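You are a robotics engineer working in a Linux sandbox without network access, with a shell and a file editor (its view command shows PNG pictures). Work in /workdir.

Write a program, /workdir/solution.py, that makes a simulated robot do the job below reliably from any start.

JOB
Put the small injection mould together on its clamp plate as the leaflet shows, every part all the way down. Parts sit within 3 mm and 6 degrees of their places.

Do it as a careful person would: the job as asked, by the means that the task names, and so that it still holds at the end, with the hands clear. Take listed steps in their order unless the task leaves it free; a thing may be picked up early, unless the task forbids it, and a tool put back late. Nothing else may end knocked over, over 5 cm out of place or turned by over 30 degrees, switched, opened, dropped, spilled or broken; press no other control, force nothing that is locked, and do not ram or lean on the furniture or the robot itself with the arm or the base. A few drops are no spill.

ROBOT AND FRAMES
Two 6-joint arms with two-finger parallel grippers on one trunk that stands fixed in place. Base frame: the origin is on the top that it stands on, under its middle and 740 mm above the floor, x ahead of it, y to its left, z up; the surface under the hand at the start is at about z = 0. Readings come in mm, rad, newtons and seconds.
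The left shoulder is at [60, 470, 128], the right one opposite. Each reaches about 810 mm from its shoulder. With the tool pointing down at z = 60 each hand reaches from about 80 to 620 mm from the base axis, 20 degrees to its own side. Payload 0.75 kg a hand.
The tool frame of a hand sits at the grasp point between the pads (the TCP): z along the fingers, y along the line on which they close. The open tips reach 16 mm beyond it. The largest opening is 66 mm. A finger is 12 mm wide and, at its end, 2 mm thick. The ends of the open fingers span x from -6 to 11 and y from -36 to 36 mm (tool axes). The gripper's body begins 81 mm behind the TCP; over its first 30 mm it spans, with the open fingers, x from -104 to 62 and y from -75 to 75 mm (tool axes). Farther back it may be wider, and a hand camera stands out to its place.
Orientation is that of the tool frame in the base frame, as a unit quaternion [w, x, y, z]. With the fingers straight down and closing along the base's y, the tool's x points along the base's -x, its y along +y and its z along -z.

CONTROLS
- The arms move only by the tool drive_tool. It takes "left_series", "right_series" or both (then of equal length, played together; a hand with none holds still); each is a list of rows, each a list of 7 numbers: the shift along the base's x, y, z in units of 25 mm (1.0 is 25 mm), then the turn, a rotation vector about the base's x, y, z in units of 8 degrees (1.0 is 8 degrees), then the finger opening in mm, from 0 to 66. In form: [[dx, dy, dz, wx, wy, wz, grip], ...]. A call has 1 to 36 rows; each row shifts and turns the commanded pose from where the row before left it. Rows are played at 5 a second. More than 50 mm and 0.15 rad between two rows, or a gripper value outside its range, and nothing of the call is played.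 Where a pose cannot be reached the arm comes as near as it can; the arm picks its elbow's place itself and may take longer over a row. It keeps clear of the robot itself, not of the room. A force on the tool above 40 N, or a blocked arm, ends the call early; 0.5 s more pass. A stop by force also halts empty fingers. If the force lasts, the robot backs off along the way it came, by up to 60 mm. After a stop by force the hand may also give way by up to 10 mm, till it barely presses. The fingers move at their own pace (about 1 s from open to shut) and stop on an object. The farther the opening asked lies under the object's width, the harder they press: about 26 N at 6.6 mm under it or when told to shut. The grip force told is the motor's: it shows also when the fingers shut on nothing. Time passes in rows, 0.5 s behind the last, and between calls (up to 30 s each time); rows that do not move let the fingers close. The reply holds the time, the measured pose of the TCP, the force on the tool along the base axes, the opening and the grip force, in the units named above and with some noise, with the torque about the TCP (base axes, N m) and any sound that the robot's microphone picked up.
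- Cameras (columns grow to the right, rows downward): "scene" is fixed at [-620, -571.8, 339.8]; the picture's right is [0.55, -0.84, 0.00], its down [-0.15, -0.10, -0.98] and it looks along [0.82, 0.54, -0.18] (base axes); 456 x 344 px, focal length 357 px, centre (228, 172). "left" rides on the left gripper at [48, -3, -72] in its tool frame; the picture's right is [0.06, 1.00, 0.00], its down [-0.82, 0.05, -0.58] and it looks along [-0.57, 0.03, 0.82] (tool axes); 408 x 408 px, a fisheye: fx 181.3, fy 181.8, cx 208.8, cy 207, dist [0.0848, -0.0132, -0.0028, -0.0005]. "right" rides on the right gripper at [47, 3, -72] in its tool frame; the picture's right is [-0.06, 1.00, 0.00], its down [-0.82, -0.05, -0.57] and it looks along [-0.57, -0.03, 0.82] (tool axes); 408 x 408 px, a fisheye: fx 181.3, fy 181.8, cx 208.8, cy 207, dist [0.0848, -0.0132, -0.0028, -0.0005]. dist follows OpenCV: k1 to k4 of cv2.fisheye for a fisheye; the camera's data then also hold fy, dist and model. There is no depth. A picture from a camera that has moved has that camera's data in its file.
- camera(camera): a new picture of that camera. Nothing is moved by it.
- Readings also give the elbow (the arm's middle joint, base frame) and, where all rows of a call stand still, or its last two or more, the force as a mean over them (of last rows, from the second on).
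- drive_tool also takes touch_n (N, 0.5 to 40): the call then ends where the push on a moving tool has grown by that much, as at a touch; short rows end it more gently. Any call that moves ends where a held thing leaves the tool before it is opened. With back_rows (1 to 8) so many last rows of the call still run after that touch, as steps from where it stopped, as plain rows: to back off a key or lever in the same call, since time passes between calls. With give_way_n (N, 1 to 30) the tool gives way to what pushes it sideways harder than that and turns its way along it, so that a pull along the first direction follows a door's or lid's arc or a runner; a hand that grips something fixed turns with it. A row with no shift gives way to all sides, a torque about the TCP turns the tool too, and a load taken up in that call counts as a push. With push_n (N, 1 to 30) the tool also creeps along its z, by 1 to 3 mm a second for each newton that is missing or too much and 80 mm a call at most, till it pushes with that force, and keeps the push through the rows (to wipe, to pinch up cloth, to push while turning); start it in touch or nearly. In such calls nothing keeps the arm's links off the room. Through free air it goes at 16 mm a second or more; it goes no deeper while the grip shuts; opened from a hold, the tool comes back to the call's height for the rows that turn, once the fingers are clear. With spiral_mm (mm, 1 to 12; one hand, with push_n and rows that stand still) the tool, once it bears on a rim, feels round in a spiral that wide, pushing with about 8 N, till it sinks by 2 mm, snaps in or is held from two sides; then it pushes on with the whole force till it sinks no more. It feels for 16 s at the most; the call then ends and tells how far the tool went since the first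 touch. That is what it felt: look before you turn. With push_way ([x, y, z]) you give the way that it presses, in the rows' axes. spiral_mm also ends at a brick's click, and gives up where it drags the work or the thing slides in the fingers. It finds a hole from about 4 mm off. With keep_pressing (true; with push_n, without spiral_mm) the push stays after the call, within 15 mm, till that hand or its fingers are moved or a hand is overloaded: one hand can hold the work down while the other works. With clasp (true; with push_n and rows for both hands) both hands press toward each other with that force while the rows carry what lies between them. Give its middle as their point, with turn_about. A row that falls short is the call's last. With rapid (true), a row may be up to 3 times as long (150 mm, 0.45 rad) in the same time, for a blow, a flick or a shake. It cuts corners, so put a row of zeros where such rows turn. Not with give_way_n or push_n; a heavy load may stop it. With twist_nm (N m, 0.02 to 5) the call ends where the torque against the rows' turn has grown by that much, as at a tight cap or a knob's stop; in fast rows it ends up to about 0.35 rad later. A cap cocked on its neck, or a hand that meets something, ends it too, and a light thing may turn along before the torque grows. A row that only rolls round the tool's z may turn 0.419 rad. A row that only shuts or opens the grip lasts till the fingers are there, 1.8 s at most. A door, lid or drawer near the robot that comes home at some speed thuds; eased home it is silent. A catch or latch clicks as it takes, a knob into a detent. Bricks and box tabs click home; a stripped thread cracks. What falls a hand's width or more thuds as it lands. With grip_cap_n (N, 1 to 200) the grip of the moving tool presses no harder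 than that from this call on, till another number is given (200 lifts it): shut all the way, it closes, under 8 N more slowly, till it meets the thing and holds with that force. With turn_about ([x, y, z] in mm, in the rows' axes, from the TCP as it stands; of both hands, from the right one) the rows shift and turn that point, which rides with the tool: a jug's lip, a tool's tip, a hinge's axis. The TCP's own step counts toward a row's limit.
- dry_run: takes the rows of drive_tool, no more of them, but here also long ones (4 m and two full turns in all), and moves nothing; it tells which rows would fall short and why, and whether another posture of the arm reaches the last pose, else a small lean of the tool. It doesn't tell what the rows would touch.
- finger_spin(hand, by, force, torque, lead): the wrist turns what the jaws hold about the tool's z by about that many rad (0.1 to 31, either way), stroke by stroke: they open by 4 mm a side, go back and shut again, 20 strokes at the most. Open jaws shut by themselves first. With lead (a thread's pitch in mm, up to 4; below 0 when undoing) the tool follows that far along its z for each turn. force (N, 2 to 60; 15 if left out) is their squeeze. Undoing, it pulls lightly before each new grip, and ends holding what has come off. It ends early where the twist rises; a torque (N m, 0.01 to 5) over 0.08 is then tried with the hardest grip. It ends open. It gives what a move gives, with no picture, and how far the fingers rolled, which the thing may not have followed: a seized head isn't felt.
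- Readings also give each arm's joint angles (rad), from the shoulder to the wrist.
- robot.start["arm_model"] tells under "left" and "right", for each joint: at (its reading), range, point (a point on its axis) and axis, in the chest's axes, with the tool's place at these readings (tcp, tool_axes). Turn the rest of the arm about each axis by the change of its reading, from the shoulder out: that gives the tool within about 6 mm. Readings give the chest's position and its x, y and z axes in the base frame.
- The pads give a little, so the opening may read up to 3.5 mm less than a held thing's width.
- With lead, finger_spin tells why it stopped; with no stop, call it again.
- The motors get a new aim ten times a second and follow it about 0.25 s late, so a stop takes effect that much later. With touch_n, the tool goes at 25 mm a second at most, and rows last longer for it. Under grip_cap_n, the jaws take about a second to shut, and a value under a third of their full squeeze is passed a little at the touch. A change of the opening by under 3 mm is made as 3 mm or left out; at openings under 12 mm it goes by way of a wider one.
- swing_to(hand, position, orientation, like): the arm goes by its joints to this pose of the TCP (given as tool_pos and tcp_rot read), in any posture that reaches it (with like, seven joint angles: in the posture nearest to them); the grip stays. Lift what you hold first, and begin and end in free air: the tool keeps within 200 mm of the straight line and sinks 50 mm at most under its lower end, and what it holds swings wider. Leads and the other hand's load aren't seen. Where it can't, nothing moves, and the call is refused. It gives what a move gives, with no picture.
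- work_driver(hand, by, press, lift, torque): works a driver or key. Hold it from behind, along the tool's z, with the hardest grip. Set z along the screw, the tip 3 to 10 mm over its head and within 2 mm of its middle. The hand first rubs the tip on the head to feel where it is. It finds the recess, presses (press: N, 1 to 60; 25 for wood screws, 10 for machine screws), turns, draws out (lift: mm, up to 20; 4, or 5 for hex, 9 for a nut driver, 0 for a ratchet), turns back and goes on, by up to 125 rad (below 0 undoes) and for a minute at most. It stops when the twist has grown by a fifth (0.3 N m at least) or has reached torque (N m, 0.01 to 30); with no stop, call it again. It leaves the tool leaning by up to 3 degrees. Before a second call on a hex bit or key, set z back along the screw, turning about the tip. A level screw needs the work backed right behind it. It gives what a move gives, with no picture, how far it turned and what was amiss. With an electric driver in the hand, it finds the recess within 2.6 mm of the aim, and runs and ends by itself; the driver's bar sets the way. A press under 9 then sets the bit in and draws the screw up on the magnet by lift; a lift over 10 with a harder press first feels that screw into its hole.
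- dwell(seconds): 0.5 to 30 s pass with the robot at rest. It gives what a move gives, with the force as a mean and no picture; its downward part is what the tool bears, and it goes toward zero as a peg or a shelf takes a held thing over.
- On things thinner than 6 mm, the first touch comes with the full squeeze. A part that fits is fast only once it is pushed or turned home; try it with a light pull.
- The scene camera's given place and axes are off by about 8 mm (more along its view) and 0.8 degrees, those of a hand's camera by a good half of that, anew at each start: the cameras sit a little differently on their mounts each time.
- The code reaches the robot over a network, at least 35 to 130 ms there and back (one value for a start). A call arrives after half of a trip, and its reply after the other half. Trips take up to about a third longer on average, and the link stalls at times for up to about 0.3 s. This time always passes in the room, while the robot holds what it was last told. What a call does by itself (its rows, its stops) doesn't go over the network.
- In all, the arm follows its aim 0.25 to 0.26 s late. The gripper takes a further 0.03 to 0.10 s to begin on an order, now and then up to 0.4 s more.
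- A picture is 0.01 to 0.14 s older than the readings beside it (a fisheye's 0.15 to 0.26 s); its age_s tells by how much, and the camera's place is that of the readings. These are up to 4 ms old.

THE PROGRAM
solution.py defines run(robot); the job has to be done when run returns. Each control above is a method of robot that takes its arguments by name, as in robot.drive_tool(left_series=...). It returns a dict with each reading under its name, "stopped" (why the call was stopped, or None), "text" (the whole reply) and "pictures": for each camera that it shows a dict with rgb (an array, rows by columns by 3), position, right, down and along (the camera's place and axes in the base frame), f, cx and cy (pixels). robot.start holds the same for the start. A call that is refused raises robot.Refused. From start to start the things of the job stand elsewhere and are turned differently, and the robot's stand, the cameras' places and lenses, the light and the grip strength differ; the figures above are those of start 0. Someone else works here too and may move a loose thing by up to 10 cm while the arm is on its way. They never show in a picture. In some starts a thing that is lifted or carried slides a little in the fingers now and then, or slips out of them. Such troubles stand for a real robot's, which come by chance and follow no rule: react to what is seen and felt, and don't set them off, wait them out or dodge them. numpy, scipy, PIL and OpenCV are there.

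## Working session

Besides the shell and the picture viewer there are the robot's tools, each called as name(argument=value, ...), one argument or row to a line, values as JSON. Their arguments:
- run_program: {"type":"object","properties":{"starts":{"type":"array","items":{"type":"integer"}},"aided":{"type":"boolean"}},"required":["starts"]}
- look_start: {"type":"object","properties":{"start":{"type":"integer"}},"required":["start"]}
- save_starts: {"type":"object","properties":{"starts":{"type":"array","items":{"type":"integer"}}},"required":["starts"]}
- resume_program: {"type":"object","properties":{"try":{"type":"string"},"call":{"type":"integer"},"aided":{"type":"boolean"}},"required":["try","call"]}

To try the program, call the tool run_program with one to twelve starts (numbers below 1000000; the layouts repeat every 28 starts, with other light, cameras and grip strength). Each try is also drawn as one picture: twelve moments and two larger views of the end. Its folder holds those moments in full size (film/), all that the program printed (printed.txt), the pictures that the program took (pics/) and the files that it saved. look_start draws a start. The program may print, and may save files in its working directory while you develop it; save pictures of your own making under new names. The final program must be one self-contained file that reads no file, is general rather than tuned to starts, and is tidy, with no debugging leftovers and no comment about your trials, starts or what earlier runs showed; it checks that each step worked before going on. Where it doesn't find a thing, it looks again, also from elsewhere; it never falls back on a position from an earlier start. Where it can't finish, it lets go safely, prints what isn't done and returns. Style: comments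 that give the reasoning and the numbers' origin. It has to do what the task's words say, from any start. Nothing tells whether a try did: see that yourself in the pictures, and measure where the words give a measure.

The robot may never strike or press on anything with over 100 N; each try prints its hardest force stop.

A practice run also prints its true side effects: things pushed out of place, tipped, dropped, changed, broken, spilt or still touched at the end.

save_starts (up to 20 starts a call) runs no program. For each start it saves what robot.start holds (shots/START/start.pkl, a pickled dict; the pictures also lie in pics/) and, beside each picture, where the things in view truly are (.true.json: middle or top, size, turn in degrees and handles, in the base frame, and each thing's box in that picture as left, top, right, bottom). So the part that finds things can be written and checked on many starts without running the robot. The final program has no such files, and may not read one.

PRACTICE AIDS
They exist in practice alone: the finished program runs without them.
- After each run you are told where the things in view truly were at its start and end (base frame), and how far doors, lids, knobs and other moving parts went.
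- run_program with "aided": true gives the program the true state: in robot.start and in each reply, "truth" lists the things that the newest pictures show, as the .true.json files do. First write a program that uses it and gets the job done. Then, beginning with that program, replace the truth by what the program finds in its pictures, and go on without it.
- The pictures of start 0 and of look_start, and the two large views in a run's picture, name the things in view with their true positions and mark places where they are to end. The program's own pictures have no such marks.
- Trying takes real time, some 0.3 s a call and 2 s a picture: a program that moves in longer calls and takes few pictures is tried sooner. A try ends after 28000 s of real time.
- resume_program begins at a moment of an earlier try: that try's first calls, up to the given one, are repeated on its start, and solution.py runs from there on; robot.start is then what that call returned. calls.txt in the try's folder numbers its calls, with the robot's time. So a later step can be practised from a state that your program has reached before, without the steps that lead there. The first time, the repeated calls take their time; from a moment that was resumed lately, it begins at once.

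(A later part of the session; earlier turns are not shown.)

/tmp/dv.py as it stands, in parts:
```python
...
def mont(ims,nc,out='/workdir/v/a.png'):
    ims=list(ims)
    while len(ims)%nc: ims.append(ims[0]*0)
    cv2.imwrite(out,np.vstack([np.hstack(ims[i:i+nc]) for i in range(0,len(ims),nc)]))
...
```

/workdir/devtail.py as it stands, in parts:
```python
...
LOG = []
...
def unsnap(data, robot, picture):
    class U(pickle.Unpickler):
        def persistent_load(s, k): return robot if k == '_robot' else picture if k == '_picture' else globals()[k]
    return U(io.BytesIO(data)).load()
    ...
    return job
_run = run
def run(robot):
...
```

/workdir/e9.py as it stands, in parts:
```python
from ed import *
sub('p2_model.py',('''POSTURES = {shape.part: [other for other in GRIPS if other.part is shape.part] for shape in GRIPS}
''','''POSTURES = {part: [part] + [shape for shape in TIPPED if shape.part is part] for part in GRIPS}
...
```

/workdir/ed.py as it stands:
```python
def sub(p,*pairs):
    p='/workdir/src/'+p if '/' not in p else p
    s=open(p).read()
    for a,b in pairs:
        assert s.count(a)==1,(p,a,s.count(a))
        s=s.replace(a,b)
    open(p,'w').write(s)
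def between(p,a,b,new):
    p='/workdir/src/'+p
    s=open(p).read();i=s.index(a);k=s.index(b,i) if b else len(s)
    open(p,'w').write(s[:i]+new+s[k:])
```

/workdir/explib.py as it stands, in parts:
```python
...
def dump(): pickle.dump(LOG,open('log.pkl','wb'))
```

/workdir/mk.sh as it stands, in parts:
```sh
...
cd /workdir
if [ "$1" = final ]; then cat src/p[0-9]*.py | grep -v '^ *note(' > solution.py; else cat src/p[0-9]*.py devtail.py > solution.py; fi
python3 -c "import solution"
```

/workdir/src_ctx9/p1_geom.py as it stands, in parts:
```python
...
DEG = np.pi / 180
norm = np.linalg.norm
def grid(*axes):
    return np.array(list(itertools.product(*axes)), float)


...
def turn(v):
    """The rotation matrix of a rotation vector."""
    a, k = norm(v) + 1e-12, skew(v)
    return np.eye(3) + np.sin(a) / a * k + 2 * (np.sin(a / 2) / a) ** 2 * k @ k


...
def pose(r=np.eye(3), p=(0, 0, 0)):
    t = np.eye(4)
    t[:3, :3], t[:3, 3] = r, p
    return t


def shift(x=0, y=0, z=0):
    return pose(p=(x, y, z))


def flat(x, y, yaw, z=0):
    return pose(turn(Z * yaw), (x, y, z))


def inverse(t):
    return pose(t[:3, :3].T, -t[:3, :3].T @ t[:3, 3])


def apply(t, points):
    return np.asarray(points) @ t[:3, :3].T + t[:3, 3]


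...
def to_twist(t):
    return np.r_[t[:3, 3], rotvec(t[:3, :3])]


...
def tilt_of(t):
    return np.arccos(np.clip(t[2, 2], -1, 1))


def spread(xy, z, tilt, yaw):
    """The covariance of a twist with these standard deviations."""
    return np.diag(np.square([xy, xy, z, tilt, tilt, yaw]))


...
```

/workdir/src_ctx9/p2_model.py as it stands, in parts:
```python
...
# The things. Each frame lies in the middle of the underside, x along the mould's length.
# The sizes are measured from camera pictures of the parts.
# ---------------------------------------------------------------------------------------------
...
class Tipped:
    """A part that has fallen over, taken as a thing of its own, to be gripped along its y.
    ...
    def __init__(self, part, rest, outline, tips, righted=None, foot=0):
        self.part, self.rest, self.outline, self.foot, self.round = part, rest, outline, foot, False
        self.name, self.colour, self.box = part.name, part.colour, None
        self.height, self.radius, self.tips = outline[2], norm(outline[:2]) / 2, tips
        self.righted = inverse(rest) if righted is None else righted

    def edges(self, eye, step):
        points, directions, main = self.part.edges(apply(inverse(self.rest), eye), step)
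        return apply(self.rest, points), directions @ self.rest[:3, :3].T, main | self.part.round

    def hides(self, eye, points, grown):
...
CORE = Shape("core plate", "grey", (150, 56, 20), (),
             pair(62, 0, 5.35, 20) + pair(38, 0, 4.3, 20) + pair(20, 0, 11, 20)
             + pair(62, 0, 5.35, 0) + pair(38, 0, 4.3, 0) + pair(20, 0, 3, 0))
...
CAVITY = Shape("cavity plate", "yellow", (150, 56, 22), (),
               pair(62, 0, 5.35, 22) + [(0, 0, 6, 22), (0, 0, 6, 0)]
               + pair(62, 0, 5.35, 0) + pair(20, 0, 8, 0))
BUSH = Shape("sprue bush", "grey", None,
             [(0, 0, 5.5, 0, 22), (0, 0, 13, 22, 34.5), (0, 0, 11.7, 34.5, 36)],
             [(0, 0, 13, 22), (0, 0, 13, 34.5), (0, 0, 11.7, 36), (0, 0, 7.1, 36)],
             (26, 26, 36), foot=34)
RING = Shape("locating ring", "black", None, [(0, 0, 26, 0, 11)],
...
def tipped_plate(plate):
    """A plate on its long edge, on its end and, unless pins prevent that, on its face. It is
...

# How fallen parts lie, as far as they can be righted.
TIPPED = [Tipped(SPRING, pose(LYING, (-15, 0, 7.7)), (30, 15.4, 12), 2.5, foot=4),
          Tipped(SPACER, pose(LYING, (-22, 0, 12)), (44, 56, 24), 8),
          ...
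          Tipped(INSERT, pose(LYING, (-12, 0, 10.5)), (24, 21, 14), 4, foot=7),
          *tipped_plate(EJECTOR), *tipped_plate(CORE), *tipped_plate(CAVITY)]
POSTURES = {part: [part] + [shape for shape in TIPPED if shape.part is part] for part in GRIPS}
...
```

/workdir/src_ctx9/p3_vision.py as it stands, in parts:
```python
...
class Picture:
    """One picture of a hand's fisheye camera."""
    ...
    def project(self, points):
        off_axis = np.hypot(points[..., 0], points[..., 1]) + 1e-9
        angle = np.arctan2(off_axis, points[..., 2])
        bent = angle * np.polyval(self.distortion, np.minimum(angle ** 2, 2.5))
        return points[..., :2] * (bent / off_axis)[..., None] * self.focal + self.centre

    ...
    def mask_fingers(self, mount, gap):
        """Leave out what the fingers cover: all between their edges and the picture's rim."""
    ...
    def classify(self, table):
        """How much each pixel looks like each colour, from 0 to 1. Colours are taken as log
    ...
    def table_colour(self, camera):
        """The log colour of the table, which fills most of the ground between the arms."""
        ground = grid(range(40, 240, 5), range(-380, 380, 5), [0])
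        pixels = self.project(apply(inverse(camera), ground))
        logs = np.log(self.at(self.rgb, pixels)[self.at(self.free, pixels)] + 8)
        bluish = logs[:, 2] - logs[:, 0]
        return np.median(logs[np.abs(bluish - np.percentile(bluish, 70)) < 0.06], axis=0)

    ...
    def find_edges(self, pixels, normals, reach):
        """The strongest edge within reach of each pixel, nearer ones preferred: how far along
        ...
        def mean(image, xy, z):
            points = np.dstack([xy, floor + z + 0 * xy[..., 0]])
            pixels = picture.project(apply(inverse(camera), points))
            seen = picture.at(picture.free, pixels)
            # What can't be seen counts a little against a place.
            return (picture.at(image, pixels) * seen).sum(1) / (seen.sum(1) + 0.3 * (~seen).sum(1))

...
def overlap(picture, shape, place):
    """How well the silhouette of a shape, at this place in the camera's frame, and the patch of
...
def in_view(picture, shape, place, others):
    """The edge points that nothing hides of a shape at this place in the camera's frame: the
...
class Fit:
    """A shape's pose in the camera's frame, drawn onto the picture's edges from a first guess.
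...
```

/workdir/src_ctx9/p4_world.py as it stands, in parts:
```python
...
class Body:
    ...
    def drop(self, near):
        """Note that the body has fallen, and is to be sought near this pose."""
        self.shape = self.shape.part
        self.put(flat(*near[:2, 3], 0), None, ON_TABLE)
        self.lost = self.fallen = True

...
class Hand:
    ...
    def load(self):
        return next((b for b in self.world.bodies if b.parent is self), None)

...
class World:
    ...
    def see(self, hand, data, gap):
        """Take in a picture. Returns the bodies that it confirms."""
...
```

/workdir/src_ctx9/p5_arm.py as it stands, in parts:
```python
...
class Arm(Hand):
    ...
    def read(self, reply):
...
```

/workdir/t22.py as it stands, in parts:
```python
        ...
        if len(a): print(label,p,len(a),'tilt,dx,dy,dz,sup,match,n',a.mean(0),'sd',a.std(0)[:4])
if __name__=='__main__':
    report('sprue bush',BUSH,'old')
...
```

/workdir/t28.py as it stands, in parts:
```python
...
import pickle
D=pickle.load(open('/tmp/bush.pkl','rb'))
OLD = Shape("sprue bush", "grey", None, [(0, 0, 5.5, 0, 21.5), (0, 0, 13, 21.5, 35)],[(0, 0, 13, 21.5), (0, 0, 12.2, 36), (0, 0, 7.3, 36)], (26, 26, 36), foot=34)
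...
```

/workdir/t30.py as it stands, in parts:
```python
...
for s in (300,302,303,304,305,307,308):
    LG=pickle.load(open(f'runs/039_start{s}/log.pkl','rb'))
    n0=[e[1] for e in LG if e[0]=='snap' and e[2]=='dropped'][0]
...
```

View /workdir/v/a.png

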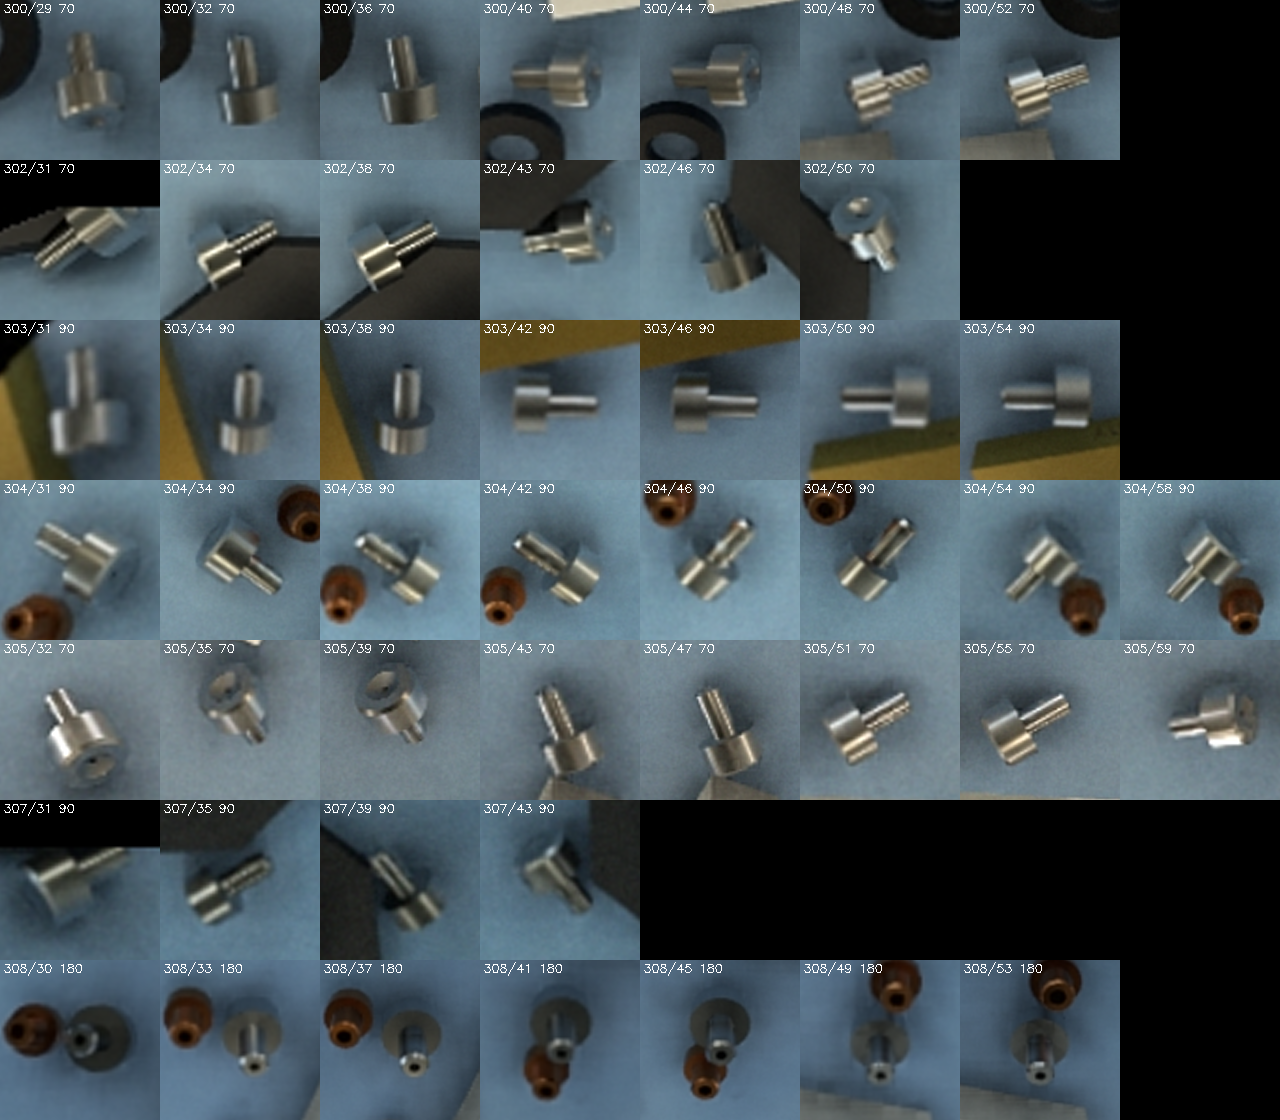

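```bash
cd /workdir && python3 - <<'E'
from ed import *
sub('p2_model.py',
('''        self.part, self.rest, self.outline, self.foot, self.round = part, rest, outline, foot, False
        self.name, self.colour, self.box = part.name, part.colour, None
''','''        self.part, self.rest, self.outline, self.foot = part, rest, outline, foot
        self.name, self.colour, self.box = part.name, part.colour, None
        self.round = part.round and rest[2, 2] < -0.9
'''),
('''# How fallen parts lie, as far as they can be righted.
''','''def tipped_bush():
    """The bush on the rim of its head and the end of its shank, on the side of its head, and
    upside down, from where it is first laid on its side. Each frame lies under the head."""
    slanted, level, inverted = (pose(turn(tilt * DEG * Y), Z * height) @ shift(z=-29)
                                for tilt, height in ((70, 14.6), (90, 13), (180, 7)))
    yield Tipped(BUSH, slanted, (14, 26, 22), 9, foot=10)
    yield Tipped(BUSH, level, (14, 26, 22), 7.5, foot=10)
    yield Tipped(BUSH, inverted, (26, 26, 14), 2.5, level @ inverse(inverted), foot=14)


# How fallen parts lie, as far as they can be righted.
'''),
('''*tipped_plate(CORE), *tipped_plate(CAVITY)]''','''*tipped_plate(CORE), *tipped_plate(CAVITY), *tipped_bush()]'''))
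E
cat > t31.py <<'E'
import dv
from dv import *
exec(open('devtail.py').read().replace("_run = run","_run = None"),dv.__dict__)
V='-v' in sys.argv
def one(s):
    LG=pickle.load(open(f'runs/039_start{s}/log.pkl','rb'));out=[]
    sn=[e for e in LG if e[0]=='snap' and e[2]=='dropped'][0]
    job=dv.unsnap(sn[3],None,None);w=job.world;body=[b for b in w.bodies if b.shape.part is BUSH][0]
    for e in LG:
        if e[0]=='call' and e[1]=='camera' and e[4]>sn[1]:
            t=[t for t in e[3]['truth'] if t['name']=='sprue bush']
            h=e[2]['camera'];arm=[a for a in job.arms if a.name==h][0];arm.read(e[3])
            body.drop(body.pose());dv.LOG.clear();t0=time.time()
            seen=w.see(arm,e[3]['pictures'][h],arm.gap)
            if V: out+=[x[1] for x in dv.LOG if x[0]=='note']
            if body in seen:
                T=body.pose()@body.shape.rest;c=apply(T,18*Z)
                out.append(f"{s}/{e[4]} true {t[0]['tilt']} post {POSTURES[BUSH].index(body.shape)} tilt {tilt_of(T)/DEG:.0f} dir {np.arctan2(T[1,2],T[0,2])/DEG:.0f} err {np.round(c-t[0]['centre'])} sup {body.support:.2f} t {time.time()-t0:.1f}")
            else: out.append(f"{s}/{e[4]} none")
    return '\n'.join(out)
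if __name__=='__main__':
    import multiprocessing as mp
    S=[int(a) for a in sys.argv[1:] if a[0]!='-'] or (300,302,303,304,305,306,307,308)
    print('\n'.join(mp.Pool(4).map(one,S)))
E
nproc; OMP_NUM_THREADS=1 python3 t31.py
```

```text
2multiprocessing.pool.RemoteTraceback: 
"""
Traceback (most recent call last):
  File "/workdir/t31.py", line 12, in one
    h=e[2]['camera'];arm=[a for a in job.arms if a.name==h][0];arm.read(e[3])
                                                               ~~~~~~~~^^^^^^
  File "sol", line 1103, in read
KeyError: 'left_joint angles'
"""

The above exception was the direct cause of the following exception:

Traceback (most recent call last):
  File "/workdir/t31.py", line 24, in <module>
    print('\n'.join(mp.Pool(4).map(one,S)))
                    ~~~~~~~~~~~~~~^^^^^^^
KeyError: 'left_joint angles'
```

```bash
cd /workdir && sed -i 's/;arm.read(e\[3\])/;arm.gap=66/; s/mp.Pool(4)/mp.Pool(2)/' t31.py && OMP_NUM_THREADS=1 python3 t31.py
```

```text
300/29 none
300/32 true 70 post 1 tilt 62 dir 97 err [-2.  2. -4.] sup 0.80 t 4.7
300/36 true 70 post 1 tilt 62 dir 97 err [-2.  3. -5.] sup 0.64 t 3.3
300/40 true 70 post 1 tilt 69 dir 99 err [-2. -3. -1.] sup 0.74 t 6.3
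300/44 true 70 post 1 tilt 70 dir 98 err [-1. -3. -3.] sup 0.81 t 6.2
300/48 none
300/52 none
302/31 none
302/34 none
302/38 none
302/43 none
302/46 true 70 post 1 tilt 60 dir 27 err [ 4.  3. -3.] sup 0.76 t 7.2
302/50 none
303/31 true 90 post 2 tilt 96 dir -88 err [3. 1. 1.] sup 0.67 t 12.5
303/34 none
303/38 none
303/42 true 90 post 2 tilt 88 dir -91 err [ 6. -1. -3.] sup 0.76 t 5.1
303/46 true 90 post 2 tilt 90 dir -90 err [ 7. -1. -5.] sup 0.73 t 4.3
303/50 none
303/54 true 90 post 2 tilt 86 dir -85 err [ 0. -2. -3.] sup 0.78 t 3.8
304/31 none
304/34 none
304/38 true 90 post 2 tilt 90 dir -35 err [-3.  0. -2.] sup 0.65 t 5.4
304/42 true 90 post 2 tilt 90 dir -35 err [-3. -1. -2.] sup 0.79 t 4.4
304/46 true 90 post 2 tilt 89 dir -35 err [-4.  0. -1.] sup 0.77 t 3.7
304/50 true 90 post 2 tilt 89 dir -35 err [-3.  0. -2.] sup 0.71 t 4.1
304/54 none
304/58 none
305/32 true 70 post 1 tilt 70 dir -65 err [-1. -4. -0.] sup 0.75 t 13.1
305/35 none
305/39 none
305/43 true 70 post 1 tilt 60 dir -59 err [ 1. -7. -3.] sup 0.59 t 6.6
305/47 none
305/51 true 70 post 1 tilt 69 dir -67 err [ 2. -3. -2.] sup 0.72 t 4.5
305/55 true 70 post 1 tilt 72 dir -62 err [ 0. -4. -1.] sup 0.68 t 4.0
305/59 true 70 post 1 tilt 69 dir -62 err [ 0. -3. -1.] sup 0.76 t 9.2
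305/63 true 70 post 1 tilt 71 dir 66 err [ 18. -64.  -1.] sup 0.60 t 6.3
306/31 none
306/34 true 0 post 0 tilt 1 dir 117 err [10.  2.  1.] sup 0.86 t 6.9
306/38 true 0 post 0 tilt 1 dir 66 err [10.  2. -0.] sup 0.90 t 5.8
306/42 true 0 post 0 tilt 2 dir -175 err [11.  3.  1.] sup 0.82 t 6.1
306/46 true 0 post 0 tilt 1 dir -86 err [10.  2.  1.] sup 0.88 t 4.3
306/50 none
306/54 none
306/58 true 0 post 0 tilt 1 dir -123 err [10.  3. -0.] sup 0.87 t 8.7
306/62 true 0 post 0 tilt 1 dir -155 err [10.  3.  1.] sup 0.95 t 5.3
307/31 true 90 post 2 tilt 93 dir 126 err [  9. -12.   0.] sup 0.69 t 9.0
307/35 true 90 post 2 tilt 89 dir 30 err [ 2.  2. -1.] sup 0.75 t 9.6
307/39 true 90 post 2 tilt 88 dir 30 err [ 1.  1. -1.] sup 0.69 t 10.1
307/43 none
308/30 true 180 post 3 tilt 179 dir -6 err [-6.  0. -0.] sup 0.89 t 12.0
308/33 true 180 post 3 tilt 178 dir -147 err [-5.  2. -1.] sup 0.99 t 5.9
308/37 true 180 post 2 tilt 102 dir -108 err [-62.  -7.  -3.] sup 0.70 t 4.4
308/41 true 180 post 3 tilt 178 dir 96 err [-5.  0.  0.] sup 0.79 t 9.0
308/45 true 180 post 3 tilt 180 dir 151 err [-4.  0. -1.] sup 0.65 t 7.3
308/49 true 180 post 3 tilt 178 dir 77 err [-6.  0. -0.] sup 0.77 t 5.7
308/53 true 180 post 3 tilt 180 dir -151 err [-5.  1.  0.] sup 0.75 t 5.4
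```

```bash
cd /workdir && cat > t32.py <<'E'
import dv
from dv import *
DIR={300:98,302:27,303:-90,304:-35,305:-64,307:30,308:0}
D=[]
for s in DIR:
    LG=pickle.load(open(f'runs/039_start{s}/log.pkl','rb'))
    n0=[e[1] for e in LG if e[0]=='snap' and e[2]=='dropped'][0]
    S={e[1]:e for e in LG if e[0]=='state'};tab={}
    for e in LG:
        if e[0]=='call' and e[1]=='camera':
            _,_,h,cam,mount,gap,bodies,*_=S[e[4]];pic=Picture(e[3]['pictures'][h]);pic.mask_fingers(mount,gap)
            if h not in tab: tab[h]=pic.table_colour(cam)
            t=[t for t in e[3]['truth'] if t['name']=='sprue bush']
            if not t or e[4]<=n0: continue
            blk=[b for b in bodies if b[0]=='locating ring'][0][1];tb=[x for x in LG[0][1]['truth'] if x['name']=='locating ring'][0]
            c=np.array(t[0]['centre'])+np.r_[blk[:2,3]-tb['centre'][:2],0]
            k={70:1,90:2,180:3}[t[0]['tilt']];sh=POSTURES[BUSH][k]
            T=flat(0,0,DIR[s]*DEG);T[:2,3]=(c-apply(T@sh.rest,18*Z))[:2]
            D.append(dict(s=s,n=e[4],k=k,cam=cam,T=T,pic=e[3]['pictures'][h],mount=mount,gap=gap,tab=tab[h]))
pickle.dump(D,open('/tmp/bush.pkl','wb'))
E
python3 t32.py; cat > t33.py <<'E'
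from dv import *
D=pickle.load(open('/tmp/bush.pkl','rb'));ims=[];R=[]
for d in D:
    pic=Picture(d['pic']);pic.mask_fingers(d['mount'],d['gap']);pic.classify(d['tab']);sh=POSTURES[BUSH][d['k']];cam=d['cam']
    T=d['T']
    for st in 3,2,1: T=max((T@flat(*m) for m in grid((0,-1,1),(0,-1,1),[0])*st),key=lambda t:overlap(pic,sh,inverse(cam)@t))
    rel=inverse(cam)@T;rng=np.random.default_rng(0)
    f=max((Fit(pic,sh,rel@shift(*rng.normal(size=2)*1.5*(i>0)),rel,spread(8,1,.05,.1),[],[4,3.5,2.5,2]) for i in range(8)),key=lambda f:f.support+f.matched)
    ov=overlap(pic,sh,f.pose);R.append((f.support,f.matched,ov,f.seen))
    p=apply(rel@sh.rest,18*Z);u=pic.project(p);r=27*181/norm(p);k=80/r
    M=np.array([[k,0,80-u[0]*k],[0,k,80-u[1]*k]])
    src=pic.rgb[:,:,::-1] if '-c' not in sys.argv else np.dstack([pic.colours[sh.colour]*255]*3)
    im=cv2.warpAffine(src.astype(np.uint8),M,(160,160),flags=cv2.INTER_CUBIC)
    _,px,nr,main,_=in_view(pic,sh,f.pose,[])
    if len(px):
      off,st,_=pic.find_edges(px,nr,2)
      for q,m,o,s in zip(px,main,off,st): cv2.circle(im,tuple(((M@np.r_[q,1])*16).astype(int)),14 if m else 8,(0,255,0) if abs(o)<.9 and s>6 else (0,0,255),-1,cv2.LINE_AA,4)
    cv2.putText(im,f"{d['s']}/{d['n']} {f.support:.2f} {f.matched:.2f} {ov:.2f}",(2,11),0,.37,(255,255,0),1);ims.append(im)
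mont(ims[:48],8);R=np.array(R);print(R.mean(0),np.percentile(R,20,axis=0))
E
python3 t33.py
```

```text
[ 0.63  0.77  0.59 60.48] [ 0.54  0.71  0.5  48.8 ]
```

View /workdir/v/a.png

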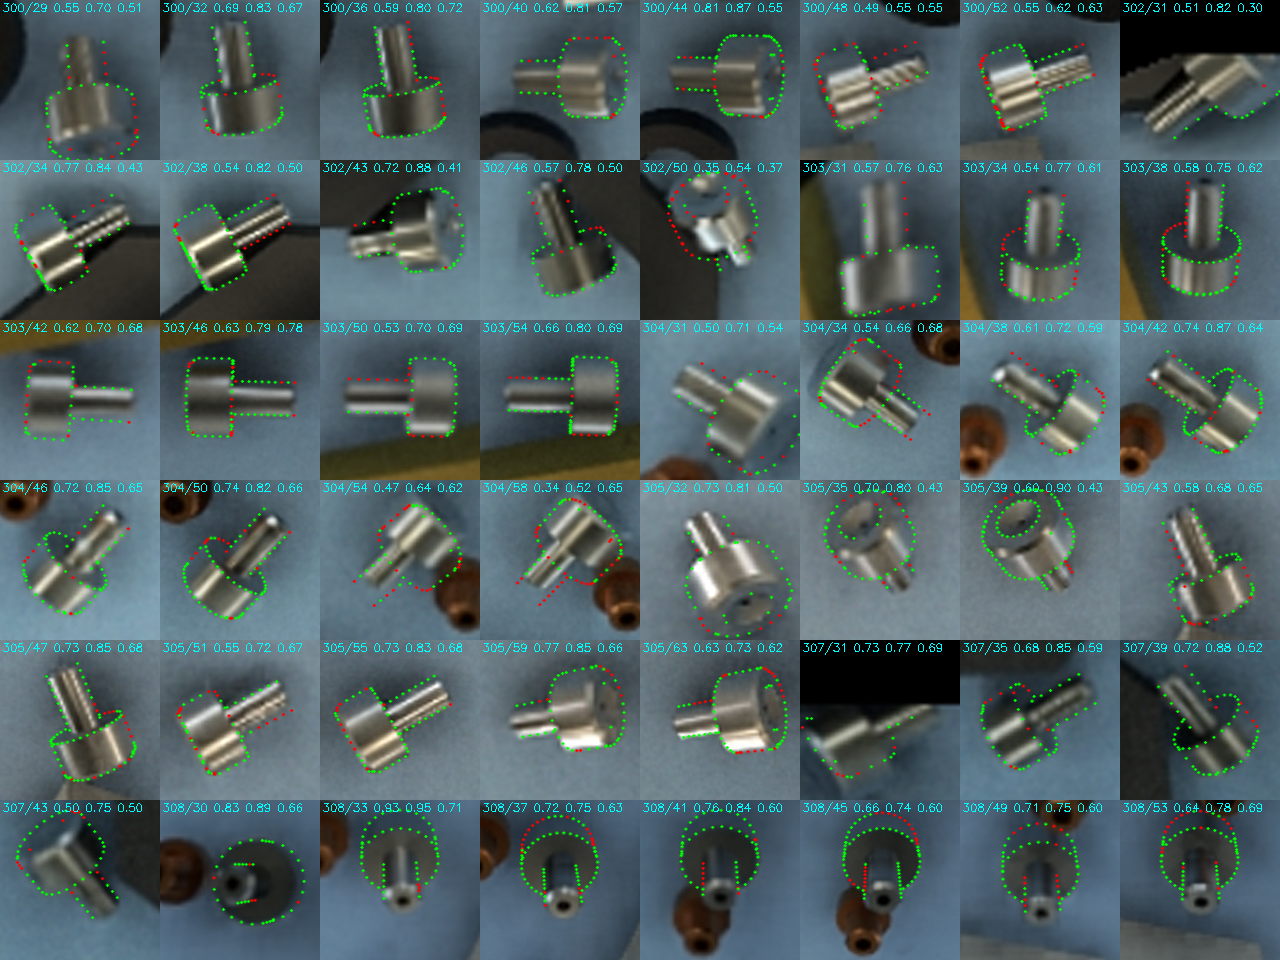

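```bash
cd /workdir && cat > t34.py <<'E'
from dv import *
D=pickle.load(open('/tmp/bush.pkl','rb'))
for d in D:
    pic=d['P']=Picture(d['pic']);pic.mask_fingers(d['mount'],d['gap']);pic.classify(d['tab']);sh=POSTURES[BUSH][d['k']];cam=d['cam']
    T=d['T']
    for st in 3,2,1: T=max((T@flat(*m) for m in grid((0,-1,1),(0,-1,1),[0])*st),key=lambda t:overlap(pic,sh,inverse(cam)@t))
    d['rel']=inverse(cam)@T
def test(label):
    R=[]
    for d in D:
        pic,sh,rel=d['P'],POSTURES[BUSH][d['k']],d['rel'];rng=np.random.default_rng(0)
        f=max((Fit(pic,sh,rel@shift(*rng.normal(size=2)*1.5*(i>0)),rel,spread(8,1,.15,.1),[],[4,3.5,2.5,2]) for i in range(8)),key=lambda f:f.support*f.seen**.25)
        tw=to_twist(inverse(rel)@f.pose)
        R.append((f.support,f.matched,overlap(pic,sh,f.pose),f.seen,tw[4]/DEG,abs(tw[4])/DEG,abs(tw[5])/DEG))
    R=np.array(R);print(label,R.mean(0),np.percentile(R,15,axis=0)[:3])
c0,r0=list(BUSH.cylinders),list(BUSH.rims)
test('old')
for rs,ends in ((5.5,[(4.2,0)]),(5,[(4.2,0)]),(4.5,[(4.2,0)]),(5,[(5,0)]),(5,[(5,1)]),(5,[(4.2,-.7)]),(5,[(4.2,.7)]),(4.5,[(4.5,0.3)])):
    BUSH.cylinders=[(0,0,rs,max(ends[0][1]+(rs-ends[0][0]),0),22)]+c0[1:];BUSH.rims=r0+[(0,0,*e) for e in ends];test((rs,ends))
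E
OMP_NUM_THREADS=1 python3 t34.py
```

```text
old [ 0.65  0.77  0.6  62.04 -0.2   2.38  1.36] [0.52 0.65 0.5 ]
(5.5, [(4.2, 0)]) [ 0.65  0.77  0.61 66.31 -0.64  2.73  1.14] [0.5  0.67 0.5 ]
(5, [(4.2, 0)]) [ 0.67  0.77  0.61 66.04 -0.68  2.68  1.21] [0.55 0.65 0.5 ]
(4.5, [(4.2, 0)]) [ 0.65  0.78  0.61 67.62 -0.74  2.75  1.53] [0.5  0.73 0.5 ]
(5, [(5, 0)]) [ 0.66  0.78  0.61 68.52 -1.02  3.26  1.2 ] [0.53 0.69 0.51]
(5, [(5, 1)]) [ 0.67  0.78  0.61 66.44 -0.83  2.48  1.21] [0.52 0.71 0.51]
(5, [(4.2, -0.7)]) [ 0.65  0.76  0.61 66.75 -0.79  2.9   1.22] [0.51 0.66 0.5 ]
(5, [(4.2, 0.7)]) [ 0.67  0.78  0.62 64.88 -0.32  2.53  1.23] [0.55 0.71 0.51]
(4.5, [(4.5, 0.3)]) [ 0.66  0.77  0.61 67.67 -0.29  3.35  1.71] [0.56 0.71 0.5 ]
```

```bash
cd /workdir && python3 - <<'E'
s=open('t34.py').read()
s=s[:s.index("test('old')")]+'''
BUSH.cylinders=[(0,0,5,1.5,22)]+c0[1:];BUSH.rims=r0+[(0,0,4.2,.7)];test('base')
def mk(mode):
    def edges(self, eye, step):
        points, directions, main = self.part.edges(apply(inverse(self.rest), eye), step)
        P=apply(self.rest, points);Dn=directions @ self.rest[:3, :3].T
        rim=directions[:,2]==0
        if mode=='rims': return P,Dn,rim
        up=(points*(1,1,0))@self.rest[2,:3]/norm(points[:,:2],axis=1)
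        if mode=='upper': return P,Dn,rim&(up>-.01)
        if mode=='upper2': k=up>-.3;return P[k],Dn[k],np.ones(k.sum(),bool)
        if mode=='upper3': k=up>-.01;return P[k],Dn[k],np.ones(k.sum(),bool)
        if mode=='only': return P[rim],Dn[rim],rim[rim]
    Tipped.edges=edges
for m in 'rims','upper','upper2','upper3','only': mk(m);test(m)
'''
open('t35.py','w').write(s)
E
OMP_NUM_THREADS=1 python3 t35.py
```

```text
base [ 0.67  0.78  0.62 64.88 -0.32  2.53  1.23] [0.55 0.71 0.51]
rims [ 0.66  0.77  0.62 66.02 -0.74  2.72  1.14] [0.53 0.7  0.51]
upper [ 0.65  0.76  0.62 67.98 -0.37  2.26  1.18] [0.52 0.7  0.51]
upper2 [ 0.69  0.8   0.59 49.6  -0.4   1.3   0.81] [0.61 0.75 0.5 ]
upper3 [ 0.69  0.8   0.59 42.94 -0.61  1.65  0.88] [0.65 0.75 0.5 ]
only [ 0.67  0.8   0.61 47.04 -0.5   2.44  1.09] [0.55 0.71 0.48]
```

```bash
cd /workdir && python3 - <<'E'
from ed import *
sub('p2_model.py',
('''        return apply(self.rest, points), directions @ self.rest[:3, :3].T, main | self.part.round
''','''        # The lower half of the polished bush mirrors the table, and so shows no edges.
        lit = (points[:, :2] @ self.rest[2, :2] > -1) | (self.part is not BUSH)
        return (apply(self.rest, points[lit]), directions[lit] @ self.rest[:3, :3].T,
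                main[lit] | self.part.round)
'''),
('''[(0, 0, 5.5, 0, 22), (0, 0, 13, 22, 34.5)''','''[(0, 0, 5, 1.5, 22), (0, 0, 13, 22, 34.5)'''),
('''             [(0, 0, 13, 22), (0, 0, 13, 34.5), (0, 0, 11.7, 36), (0, 0, 7.1, 36)],
             (26, 26, 36), foot=34)''','''             [(0, 0, *rim) for rim in ((4.2, 0.7), (13, 22), (13, 34.5), (11.7, 36), (7.1, 36))],
             (26, 26, 36), foot=34)'''))
E
OMP_NUM_THREADS=1 python3 t31.py -v > /tmp/t31.txt; grep -v candidate /tmp/t31.txt | cut -c1-75
```

```text
300/29 true 70 post 1 tilt 68 dir 95 err [-4. -1. -1.] sup 0.90 t 10.6
300/32 true 70 post 2 tilt 83 dir 100 err [-3. -4.  1.] sup 0.73 t 4.7
300/36 true 70 post 1 tilt 67 dir 96 err [-2. -0. -2.] sup 0.78 t 3.1
300/40 true 70 post 2 tilt 79 dir 93 err [-1. -5. -3.] sup 0.76 t 5.8
300/44 none
300/48 true 70 post 1 tilt 74 dir 97 err [-3. -5. -3.] sup 0.70 t 5.1
300/52 true 70 post 1 tilt 68 dir 99 err [-1. -3. -3.] sup 0.71 t 3.9
302/31 none
302/34 none
302/38 none
302/43 none
302/46 none
302/50 none
303/31 true 90 post 2 tilt 92 dir -90 err [2. 1. 0.] sup 0.90 t 12.0
303/34 true 90 post 2 tilt 89 dir -91 err [3. 0. 2.] sup 0.65 t 5.3
303/38 none
303/42 none
303/46 true 90 post 2 tilt 89 dir -88 err [ 3. -1. -4.] sup 0.71 t 3.6
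303/50 true 90 post 2 tilt 90 dir -90 err [ 4. -1.  0.] sup 0.80 t 4.6
303/54 true 90 post 2 tilt 86 dir -87 err [ 1. -2. -4.] sup 0.76 t 4.4
304/31 none
304/34 true 90 post 2 tilt 89 dir -36 err [-3.  1. -0.] sup 0.78 t 3.8
304/38 true 90 post 1 tilt 70 dir -25 err [-1. -3. -3.] sup 0.74 t 4.6
304/42 true 90 post 2 tilt 88 dir -35 err [-3. -3. -5.] sup 0.78 t 4.3
304/46 true 90 post 2 tilt 90 dir -35 err [-5.  0.  1.] sup 0.83 t 4.1
304/50 true 90 post 2 tilt 88 dir -36 err [-2.  0. -4.] sup 0.87 t 4.0
304/54 true 90 post 1 tilt 70 dir -43 err [-8. -1. -2.] sup 0.67 t 5.3
304/58 none
305/32 true 70 post 1 tilt 70 dir -60 err [-2. -4.  0.] sup 0.80 t 14.0
305/35 true 70 post 1 tilt 70 dir -61 err [-1. -3. -0.] sup 0.91 t 8.8
305/39 true 70 post 1 tilt 72 dir -64 err [ 0. -3.  0.] sup 0.94 t 7.1
305/43 true 70 post 1 tilt 67 dir -61 err [ 3. -4. -2.] sup 0.75 t 7.3
305/47 none
305/51 none
305/55 true 70 post 2 tilt 75 dir -61 err [-1. -5. -2.] sup 0.87 t 3.5
305/59 true 70 post 1 tilt 67 dir -65 err [ 2. -4.  0.] sup 0.93 t 8.1
305/63 true 70 post 1 tilt 68 dir -64 err [ 2. -4.  0.] sup 0.90 t 5.7
306/31 none
306/34 true 0 post 0 tilt 1 dir 88 err [10.  2.  1.] sup 0.90 t 7.6
306/38 true 0 post 1 tilt 62 dir -127 err [16. 23. -5.] sup 0.75 t 6.3
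306/42 true 0 post 0 tilt 1 dir -177 err [11.  2.  1.] sup 0.82 t 6.5
306/46 true 0 post 0 tilt 1 dir -45 err [10.  2.  1.] sup 0.86 t 4.6
306/50 true 0 post 1 tilt 69 dir 160 err [-0. 17. -6.] sup 0.71 t 4.0
306/54 none
306/58 true 0 post 1 tilt 66 dir 36 err [-11.  -2.  -7.] sup 0.75 t 8.2
306/62 true 0 post 0 tilt 1 dir -158 err [10.  3.  1.] sup 0.95 t 5.0
307/31 none
307/35 true 90 post 2 tilt 90 dir 28 err [ 2.  0. -0.] sup 0.75 t 8.7
307/39 true 90 post 2 tilt 89 dir 30 err [0. 0. 0.] sup 0.83 t 10.3
307/43 true 90 post 2 tilt 91 dir 32 err [ 0. -0.  0.] sup 0.75 t 4.7
308/30 true 180 post 3 tilt 175 dir -25 err [-6.  1.  0.] sup 0.88 t 13.9
308/33 true 180 post 3 tilt 176 dir 122 err [-5.  1. -1.] sup 0.90 t 6.9
308/37 true 180 post 3 tilt 179 dir -100 err [-5.  1.  0.] sup 0.69 t 4.7
308/41 true 180 post 3 tilt 179 dir 180 err [-6.  0.  2.] sup 0.81 t 9.7
308/45 true 180 post 3 tilt 178 dir -125 err [-4.  0. -0.] sup 0.68 t 5.7
308/49 true 180 post 3 tilt 176 dir 127 err [-5.  0. -1.] sup 0.79 t 4.9
308/53 true 180 post 3 tilt 178 dir -76 err [-4.  1.  1.] sup 0.73 t 4.0
```

```bash
cd /workdir && python3 - <<'E'
L=open('/tmp/t31.txt').read().split('\n');buf=[]
for l in L:
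    if 'candidate' in l: buf.append(l[13:])
    else:
        if any(l.startswith(k) for k in ('306/38','306/50','306/58','306/54','300/32','300/40','300/44','303/38','303/42','304/38','304/54','305/47','305/51','305/55')):
            print(l[:30]);print('\n'.join(b for b in buf if float(b.split()[-4])>.3))
        buf=[]
E
```

```text
300/32 true 70 post 2 tilt 83 
 -1 [  95.65 -226.29    0.  ] 0.00 0.65 0.58 0.54447204 60 1.00 0.39
 12 [  93.27 -215.87    0.  ] -107.66 0.55 0.58 0.59893185 31 1.00 0.61
 12 [  94.19 -209.15    0.  ] 99.49 0.66 0.76 0.7079504 46 1.00 0.60
 12 [  94.19 -209.15    0.  ] -80.51 0.51 0.61 0.5969252 31 1.00 0.48
 12 [  93.24 -217.06    0.  ] -105.09 0.59 0.67 0.53093165 30 1.00 0.67
 13 [  93.2  -209.32    0.  ] 99.49 0.73 0.88 0.66852784 49 1.00 2.55
 14 [  95.76 -209.3     0.  ] 0.00 0.53 0.56 0.4972186 62 1.00 1.32
300/40 true 70 post 2 tilt 79 
 12 [  93.62 -221.55    0.  ] -152.25 0.65 0.76 0.54032755 29 1.00 1.75
 12 [  98.5  -213.02    0.  ] 91.20 0.74 0.87 0.57221943 31 1.00 0.73
 13 [  93.64 -220.8     0.  ] -144.25 0.54 0.65 0.47373992 34 1.00 0.40
 13 [  97.55 -214.9     0.  ] 83.20 0.76 0.91 0.6409349 32 1.00 3.37
 14 [  98.13 -216.15    0.  ] 0.00 0.51 0.54 0.50066566 54 1.00 3.79
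300/44 none
 12 [  99.1  -213.32    0.  ] 87.61 0.64 0.72 0.47169968 43 1.00 0.85
 13 [  97.16 -215.37    0.  ] 87.61 0.65 0.81 0.617935 37 1.00 3.71
303/38 none
 12 [ 63.4  246.94   0.  ] 106.26 0.56 0.62 0.594059 40 1.00 0.51
303/42 none
 -1 [ 53.86 250.55   0.  ] 0.00 0.51 0.53 0.4536228 58 1.00 0.86
 12 [ 67.42 245.93   0.  ] -93.54 0.57 0.70 0.5721393 30 1.00 1.13
 12 [ 61.7  250.83   0.  ] 150.69 0.53 0.63 0.53304446 30 1.00 0.45
 13 [ 68.46 244.91   0.  ] -79.54 0.62 0.77 0.6175299 47 1.00 1.20
 14 [ 65.48 247.05   0.  ] -180.00 0.55 0.61 0.44825867 54 0.91 2.44
304/38 true 90 post 1 tilt 70 
 -1 [147.01 189.83   0.  ] 0.00 0.71 0.70 0.31447947 54 1.00 1.05
 12 [147.65 177.57   0.  ] 112.42 0.57 0.67 0.47093496 30 1.00 0.41
 12 [152.91 172.79   0.  ] -25.03 0.71 0.78 0.6975312 36 1.00 0.78
 12 [151.91 171.48   0.  ] -28.82 0.74 0.81 0.6954791 36 1.00 0.77
 12 [140.1  178.55   0.  ] 129.17 0.71 0.83 0.39477235 30 1.00 1.87
 12 [140.1  178.55   0.  ] -50.83 0.50 0.62 0.31825435 37 1.00 1.01
 13 [147.83 177.5    0.  ] 108.42 0.62 0.69 0.49936607 36 1.00 0.83
 13 [151.16 173.43   0.  ] -33.03 0.73 0.79 0.5619529 48 1.00 1.40
 13 [150.96 173.41   0.  ] -32.82 0.74 0.81 0.47420502 43 1.00 1.24
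 13 [144.2  181.58   0.  ] 109.17 0.56 0.66 0.49787298 38 1.00 0.91
 14 [148.34 172.18   0.  ] 0.00 0.61 0.67 0.5361267 54 1.00 2.01
 14 [148.34 172.18   0.  ] -180.00 0.57 0.62 0.49401054 63 1.00 0.43
 14 [134.37 178.06   0.  ] 0.00 0.63 0.69 0.32517663 51 1.00 1.13
304/54 true 90 post 1 tilt 70 
 -1 [152.58 173.49   0.  ] 0.00 0.55 0.58 0.41897628 59 1.00 1.21
 -1 [152.41 180.31   0.  ] 0.00 0.62 0.56 0.48371738 61 1.00 2.27
 12 [142.15 179.08   0.  ] 70.93 0.52 0.67 0.5297774 27 0.96 1.06
 12 [141.97 176.07   0.  ] -35.80 0.67 0.77 0.606871 30 1.00 0.30
 12 [141.97 176.07   0.  ] 144.20 0.58 0.63 0.44624284 35 1.00 0.80
 13 [142.13 179.08   0.  ] 74.93 0.66 0.74 0.568941 31 1.00 0.85
 13 [142.91 173.9    0.  ] -49.80 0.61 0.69 0.6671309 29 1.00 0.59
 14 [144.44 174.93   0.  ] 0.00 0.55 0.63 0.49927092 57 1.00 2.58
 14 [144.44 174.93   0.  ] -180.00 0.58 0.63 0.49522394 54 1.00 2.44
 14 [287.46  81.57  26.  ] 0.00 0.58 0.58 0.5161655 48 0.69 1.65
305/47 none
 -1 [264.34 215.55   0.  ] 0.00 0.60 0.60 0.52964956 82 1.00 2.77
 12 [268.41 202.84   0.  ] 80.05 0.58 0.73 0.6367296 37 1.00 2.07
 12 [268.25 203.75   0.  ] 80.09 0.52 0.64 0.57010335 47 1.00 1.60
 12 [267.9  206.95   0.  ] 85.95 0.54 0.69 0.56401116 48 1.00 1.41
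 13 [268.45 199.82   0.  ] 76.05 0.57 0.59 0.48755136 44 0.99 0.42
 13 [267.9  201.78   0.  ] 80.09 0.53 0.64 0.59415305 56 1.00 1.09
 13 [268.19 206.82   0.  ] 81.95 0.57 0.63 0.53749406 54 1.00 1.54
 14 [268.49 197.11   0.  ] 0.00 0.52 0.54 0.47110128 84 1.00 0.65
 14 [268.49 197.11   0.  ] -180.00 0.53 0.57 0.4138551 84 1.00 1.41
 14 [267.61 216.46   0.  ] 0.00 0.54 0.57 0.35283008 89 1.00 1.73
 14 [267.61 216.46   0.  ] -180.00 0.55 0.59 0.32398504 85 1.00 0.93
305/51 none
 -1 [253.09 205.56   0.  ] 0.00 0.69 0.70 0.37759164 61 1.00 1.94
 -1 [245.61 165.37   0.  ] 0.00 0.51 0.46 0.43221453 52 0.79 0.23
 12 [266.22 203.53   0.  ] -175.13 0.67 0.70 0.53702295 37 1.00 1.73
 12 [152.11 318.96   0.  ] 30.61 0.51 0.61 0.49027762 36 0.83 0.85
 12 [268.18 199.09   0.  ] -62.16 0.78 0.83 0.44224942 46 1.00 1.25
 13 [264.41 203.91   0.  ] 164.87 0.60 0.69 0.47987965 36 1.00 1.54
 13 [266.21 199.87   0.  ] -58.16 0.80 0.84 0.53520566 37 1.00 3.90
 13 [266.21 199.87   0.  ] 121.84 0.57 0.65 0.32327962 31 1.00 2.52
 14 [267.64 201.73   0.  ] 0.00 0.60 0.65 0.43238187 65 1.00 0.68
 14 [267.64 201.73   0.  ] -180.00 0.55 0.61 0.48985282 64 1.00 1.53
305/55 true 70 post 2 tilt 75 
 -1 [254.36 206.61   0.  ] 0.00 0.55 0.54 0.3655925 84 1.00 1.13
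 12 [265.7 201.1   0. ] -177.49 0.51 0.62 0.5776133 47 1.00 1.75
 12 [268.14 197.81   0.  ] -66.13 0.76 0.85 0.52660084 59 1.00 0.77
 12 [269.   199.42   0.  ] -59.01 0.76 0.85 0.52660084 60 1.00 0.78
 13 [267.66 198.47   0.  ] -56.13 0.87 0.91 0.53169197 46 1.00 3.76
 13 [267.66 198.47   0.  ] 123.87 0.55 0.62 0.39921263 37 1.00 2.75
 13 [268.18 198.85   0.  ] -55.01 0.73 0.83 0.6433146 52 1.00 2.58
 13 [268.18 198.85   0.  ] 124.99 0.56 0.65 0.39817643 43 1.00 0.84
 14 [269.85 199.21   0.  ] 0.00 0.53 0.59 0.48314172 79 1.00 1.16
 14 [269.85 199.21   0.  ] -180.00 0.53 0.62 0.49590006 80 1.00 2.54
306/38 true 0 post 1 tilt 62 d
 -1 [264.09 304.18  11.94] 54.11 0.58 0.59 0.56493604 75 1.00 2.97
 -1 [266.44 295.19  26.  ] 0.00 0.91 0.91 0.58187413 105 1.00 0.20
 12 [269.31 342.34   0.  ] 32.81 0.66 0.72 0.4604115 25 0.62 1.88
 12 [274.   343.92   0.  ] -51.76 0.64 0.77 0.7577847 35 0.82 0.23
 12 [266.82 313.4   26.  ] -124.83 0.75 0.84 0.8437448 45 1.00 2.52
 13 [265.78 340.81   0.  ] -113.19 0.57 0.70 0.70779324 33 0.72 0.92
 13 [276.44 341.48   0.  ] -79.76 0.54 0.70 0.696231 33 0.79 0.87
 13 [276.44 341.48   0.  ] 100.24 0.68 0.73 0.56488866 37 0.68 1.01
 14 [269.28 320.19  26.  ] 0.00 0.58 0.60 0.5934847 101 1.00 3.25
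 14 [269.28 320.19  26.  ] -180.00 0.60 0.61 0.50699973 106 1.00 2.49
306/50 true 0 post 1 tilt 69 d
 -1 [263.55 304.53  11.91] 54.15 0.60 0.63 0.43639803 62 1.00 1.52
 -1 [195.13 244.41   0.  ] 0.00 0.55 0.57 0.5321685 60 0.97 2.08
 12 [247.29 315.36  26.  ] 175.79 0.71 0.78 0.68572736 37 1.00 1.24
 12 [247.29 315.36  26.  ] -4.21 0.51 0.61 0.46200275 51 1.00 1.05
 13 [249.38 316.07  26.  ] 21.79 0.58 0.65 0.58004904 68 1.00 1.49
 14 [251.56 285.05  26.  ] 0.00 0.53 0.55 0.48396343 56 0.71 2.30
 14 [251.56 285.05  26.  ] -180.00 0.51 0.55 0.48624957 55 0.72 1.61
306/54 none
 12 [246.58 311.22  26.  ] -115.52 0.52 0.62 0.79764813 53 0.99 1.18
306/58 true 0 post 1 tilt 66 d
 -1 [263.62 304.83  11.9 ] 54.17 0.53 0.58 0.48064223 66 1.00 0.27
 -1 [264.08 295.51  26.  ] 0.00 0.90 0.90 0.5153196 71 1.00 0.39
 12 [252.52 296.9   26.  ] 35.89 0.75 0.85 0.73819524 33 1.00 1.37
 12 [278.54 315.27  26.  ] 7.29 0.55 0.67 0.67284054 39 1.00 0.82
 12 [278.54 315.27  26.  ] -172.71 0.52 0.62 0.48030776 52 1.00 0.48
 13 [231.07 298.18   0.  ] -130.98 0.64 0.79 0.5594788 24 0.56 0.24
 13 [252.72 299.09  26.  ] 47.89 0.74 0.84 0.6901108 32 0.94 2.70
 13 [252.72 299.09  26.  ] -132.11 0.62 0.76 0.54922295 45 1.00 0.78
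 13 [276.08 315.97  26.  ] 21.29 0.61 0.68 0.57488465 37 1.00 1.26
 13 [276.08 315.97  26.  ] -158.71 0.52 0.60 0.5173462 53 1.00 0.82
 14 [250.21 296.8   26.  ] 0.00 0.62 0.66 0.51943666 71 1.00 1.64
 14 [250.21 296.8   26.  ] -180.00 0.63 0.65 0.43233877 82 1.00 3.77
 14 [274.66 319.54  26.  ] 0.00 0.53 0.55 0.5796627 66 0.93 1.81
 14 [274.66 319.54  26.  ] -180.00 0.55 0.59 0.5773135 59 0.85 1.87
```

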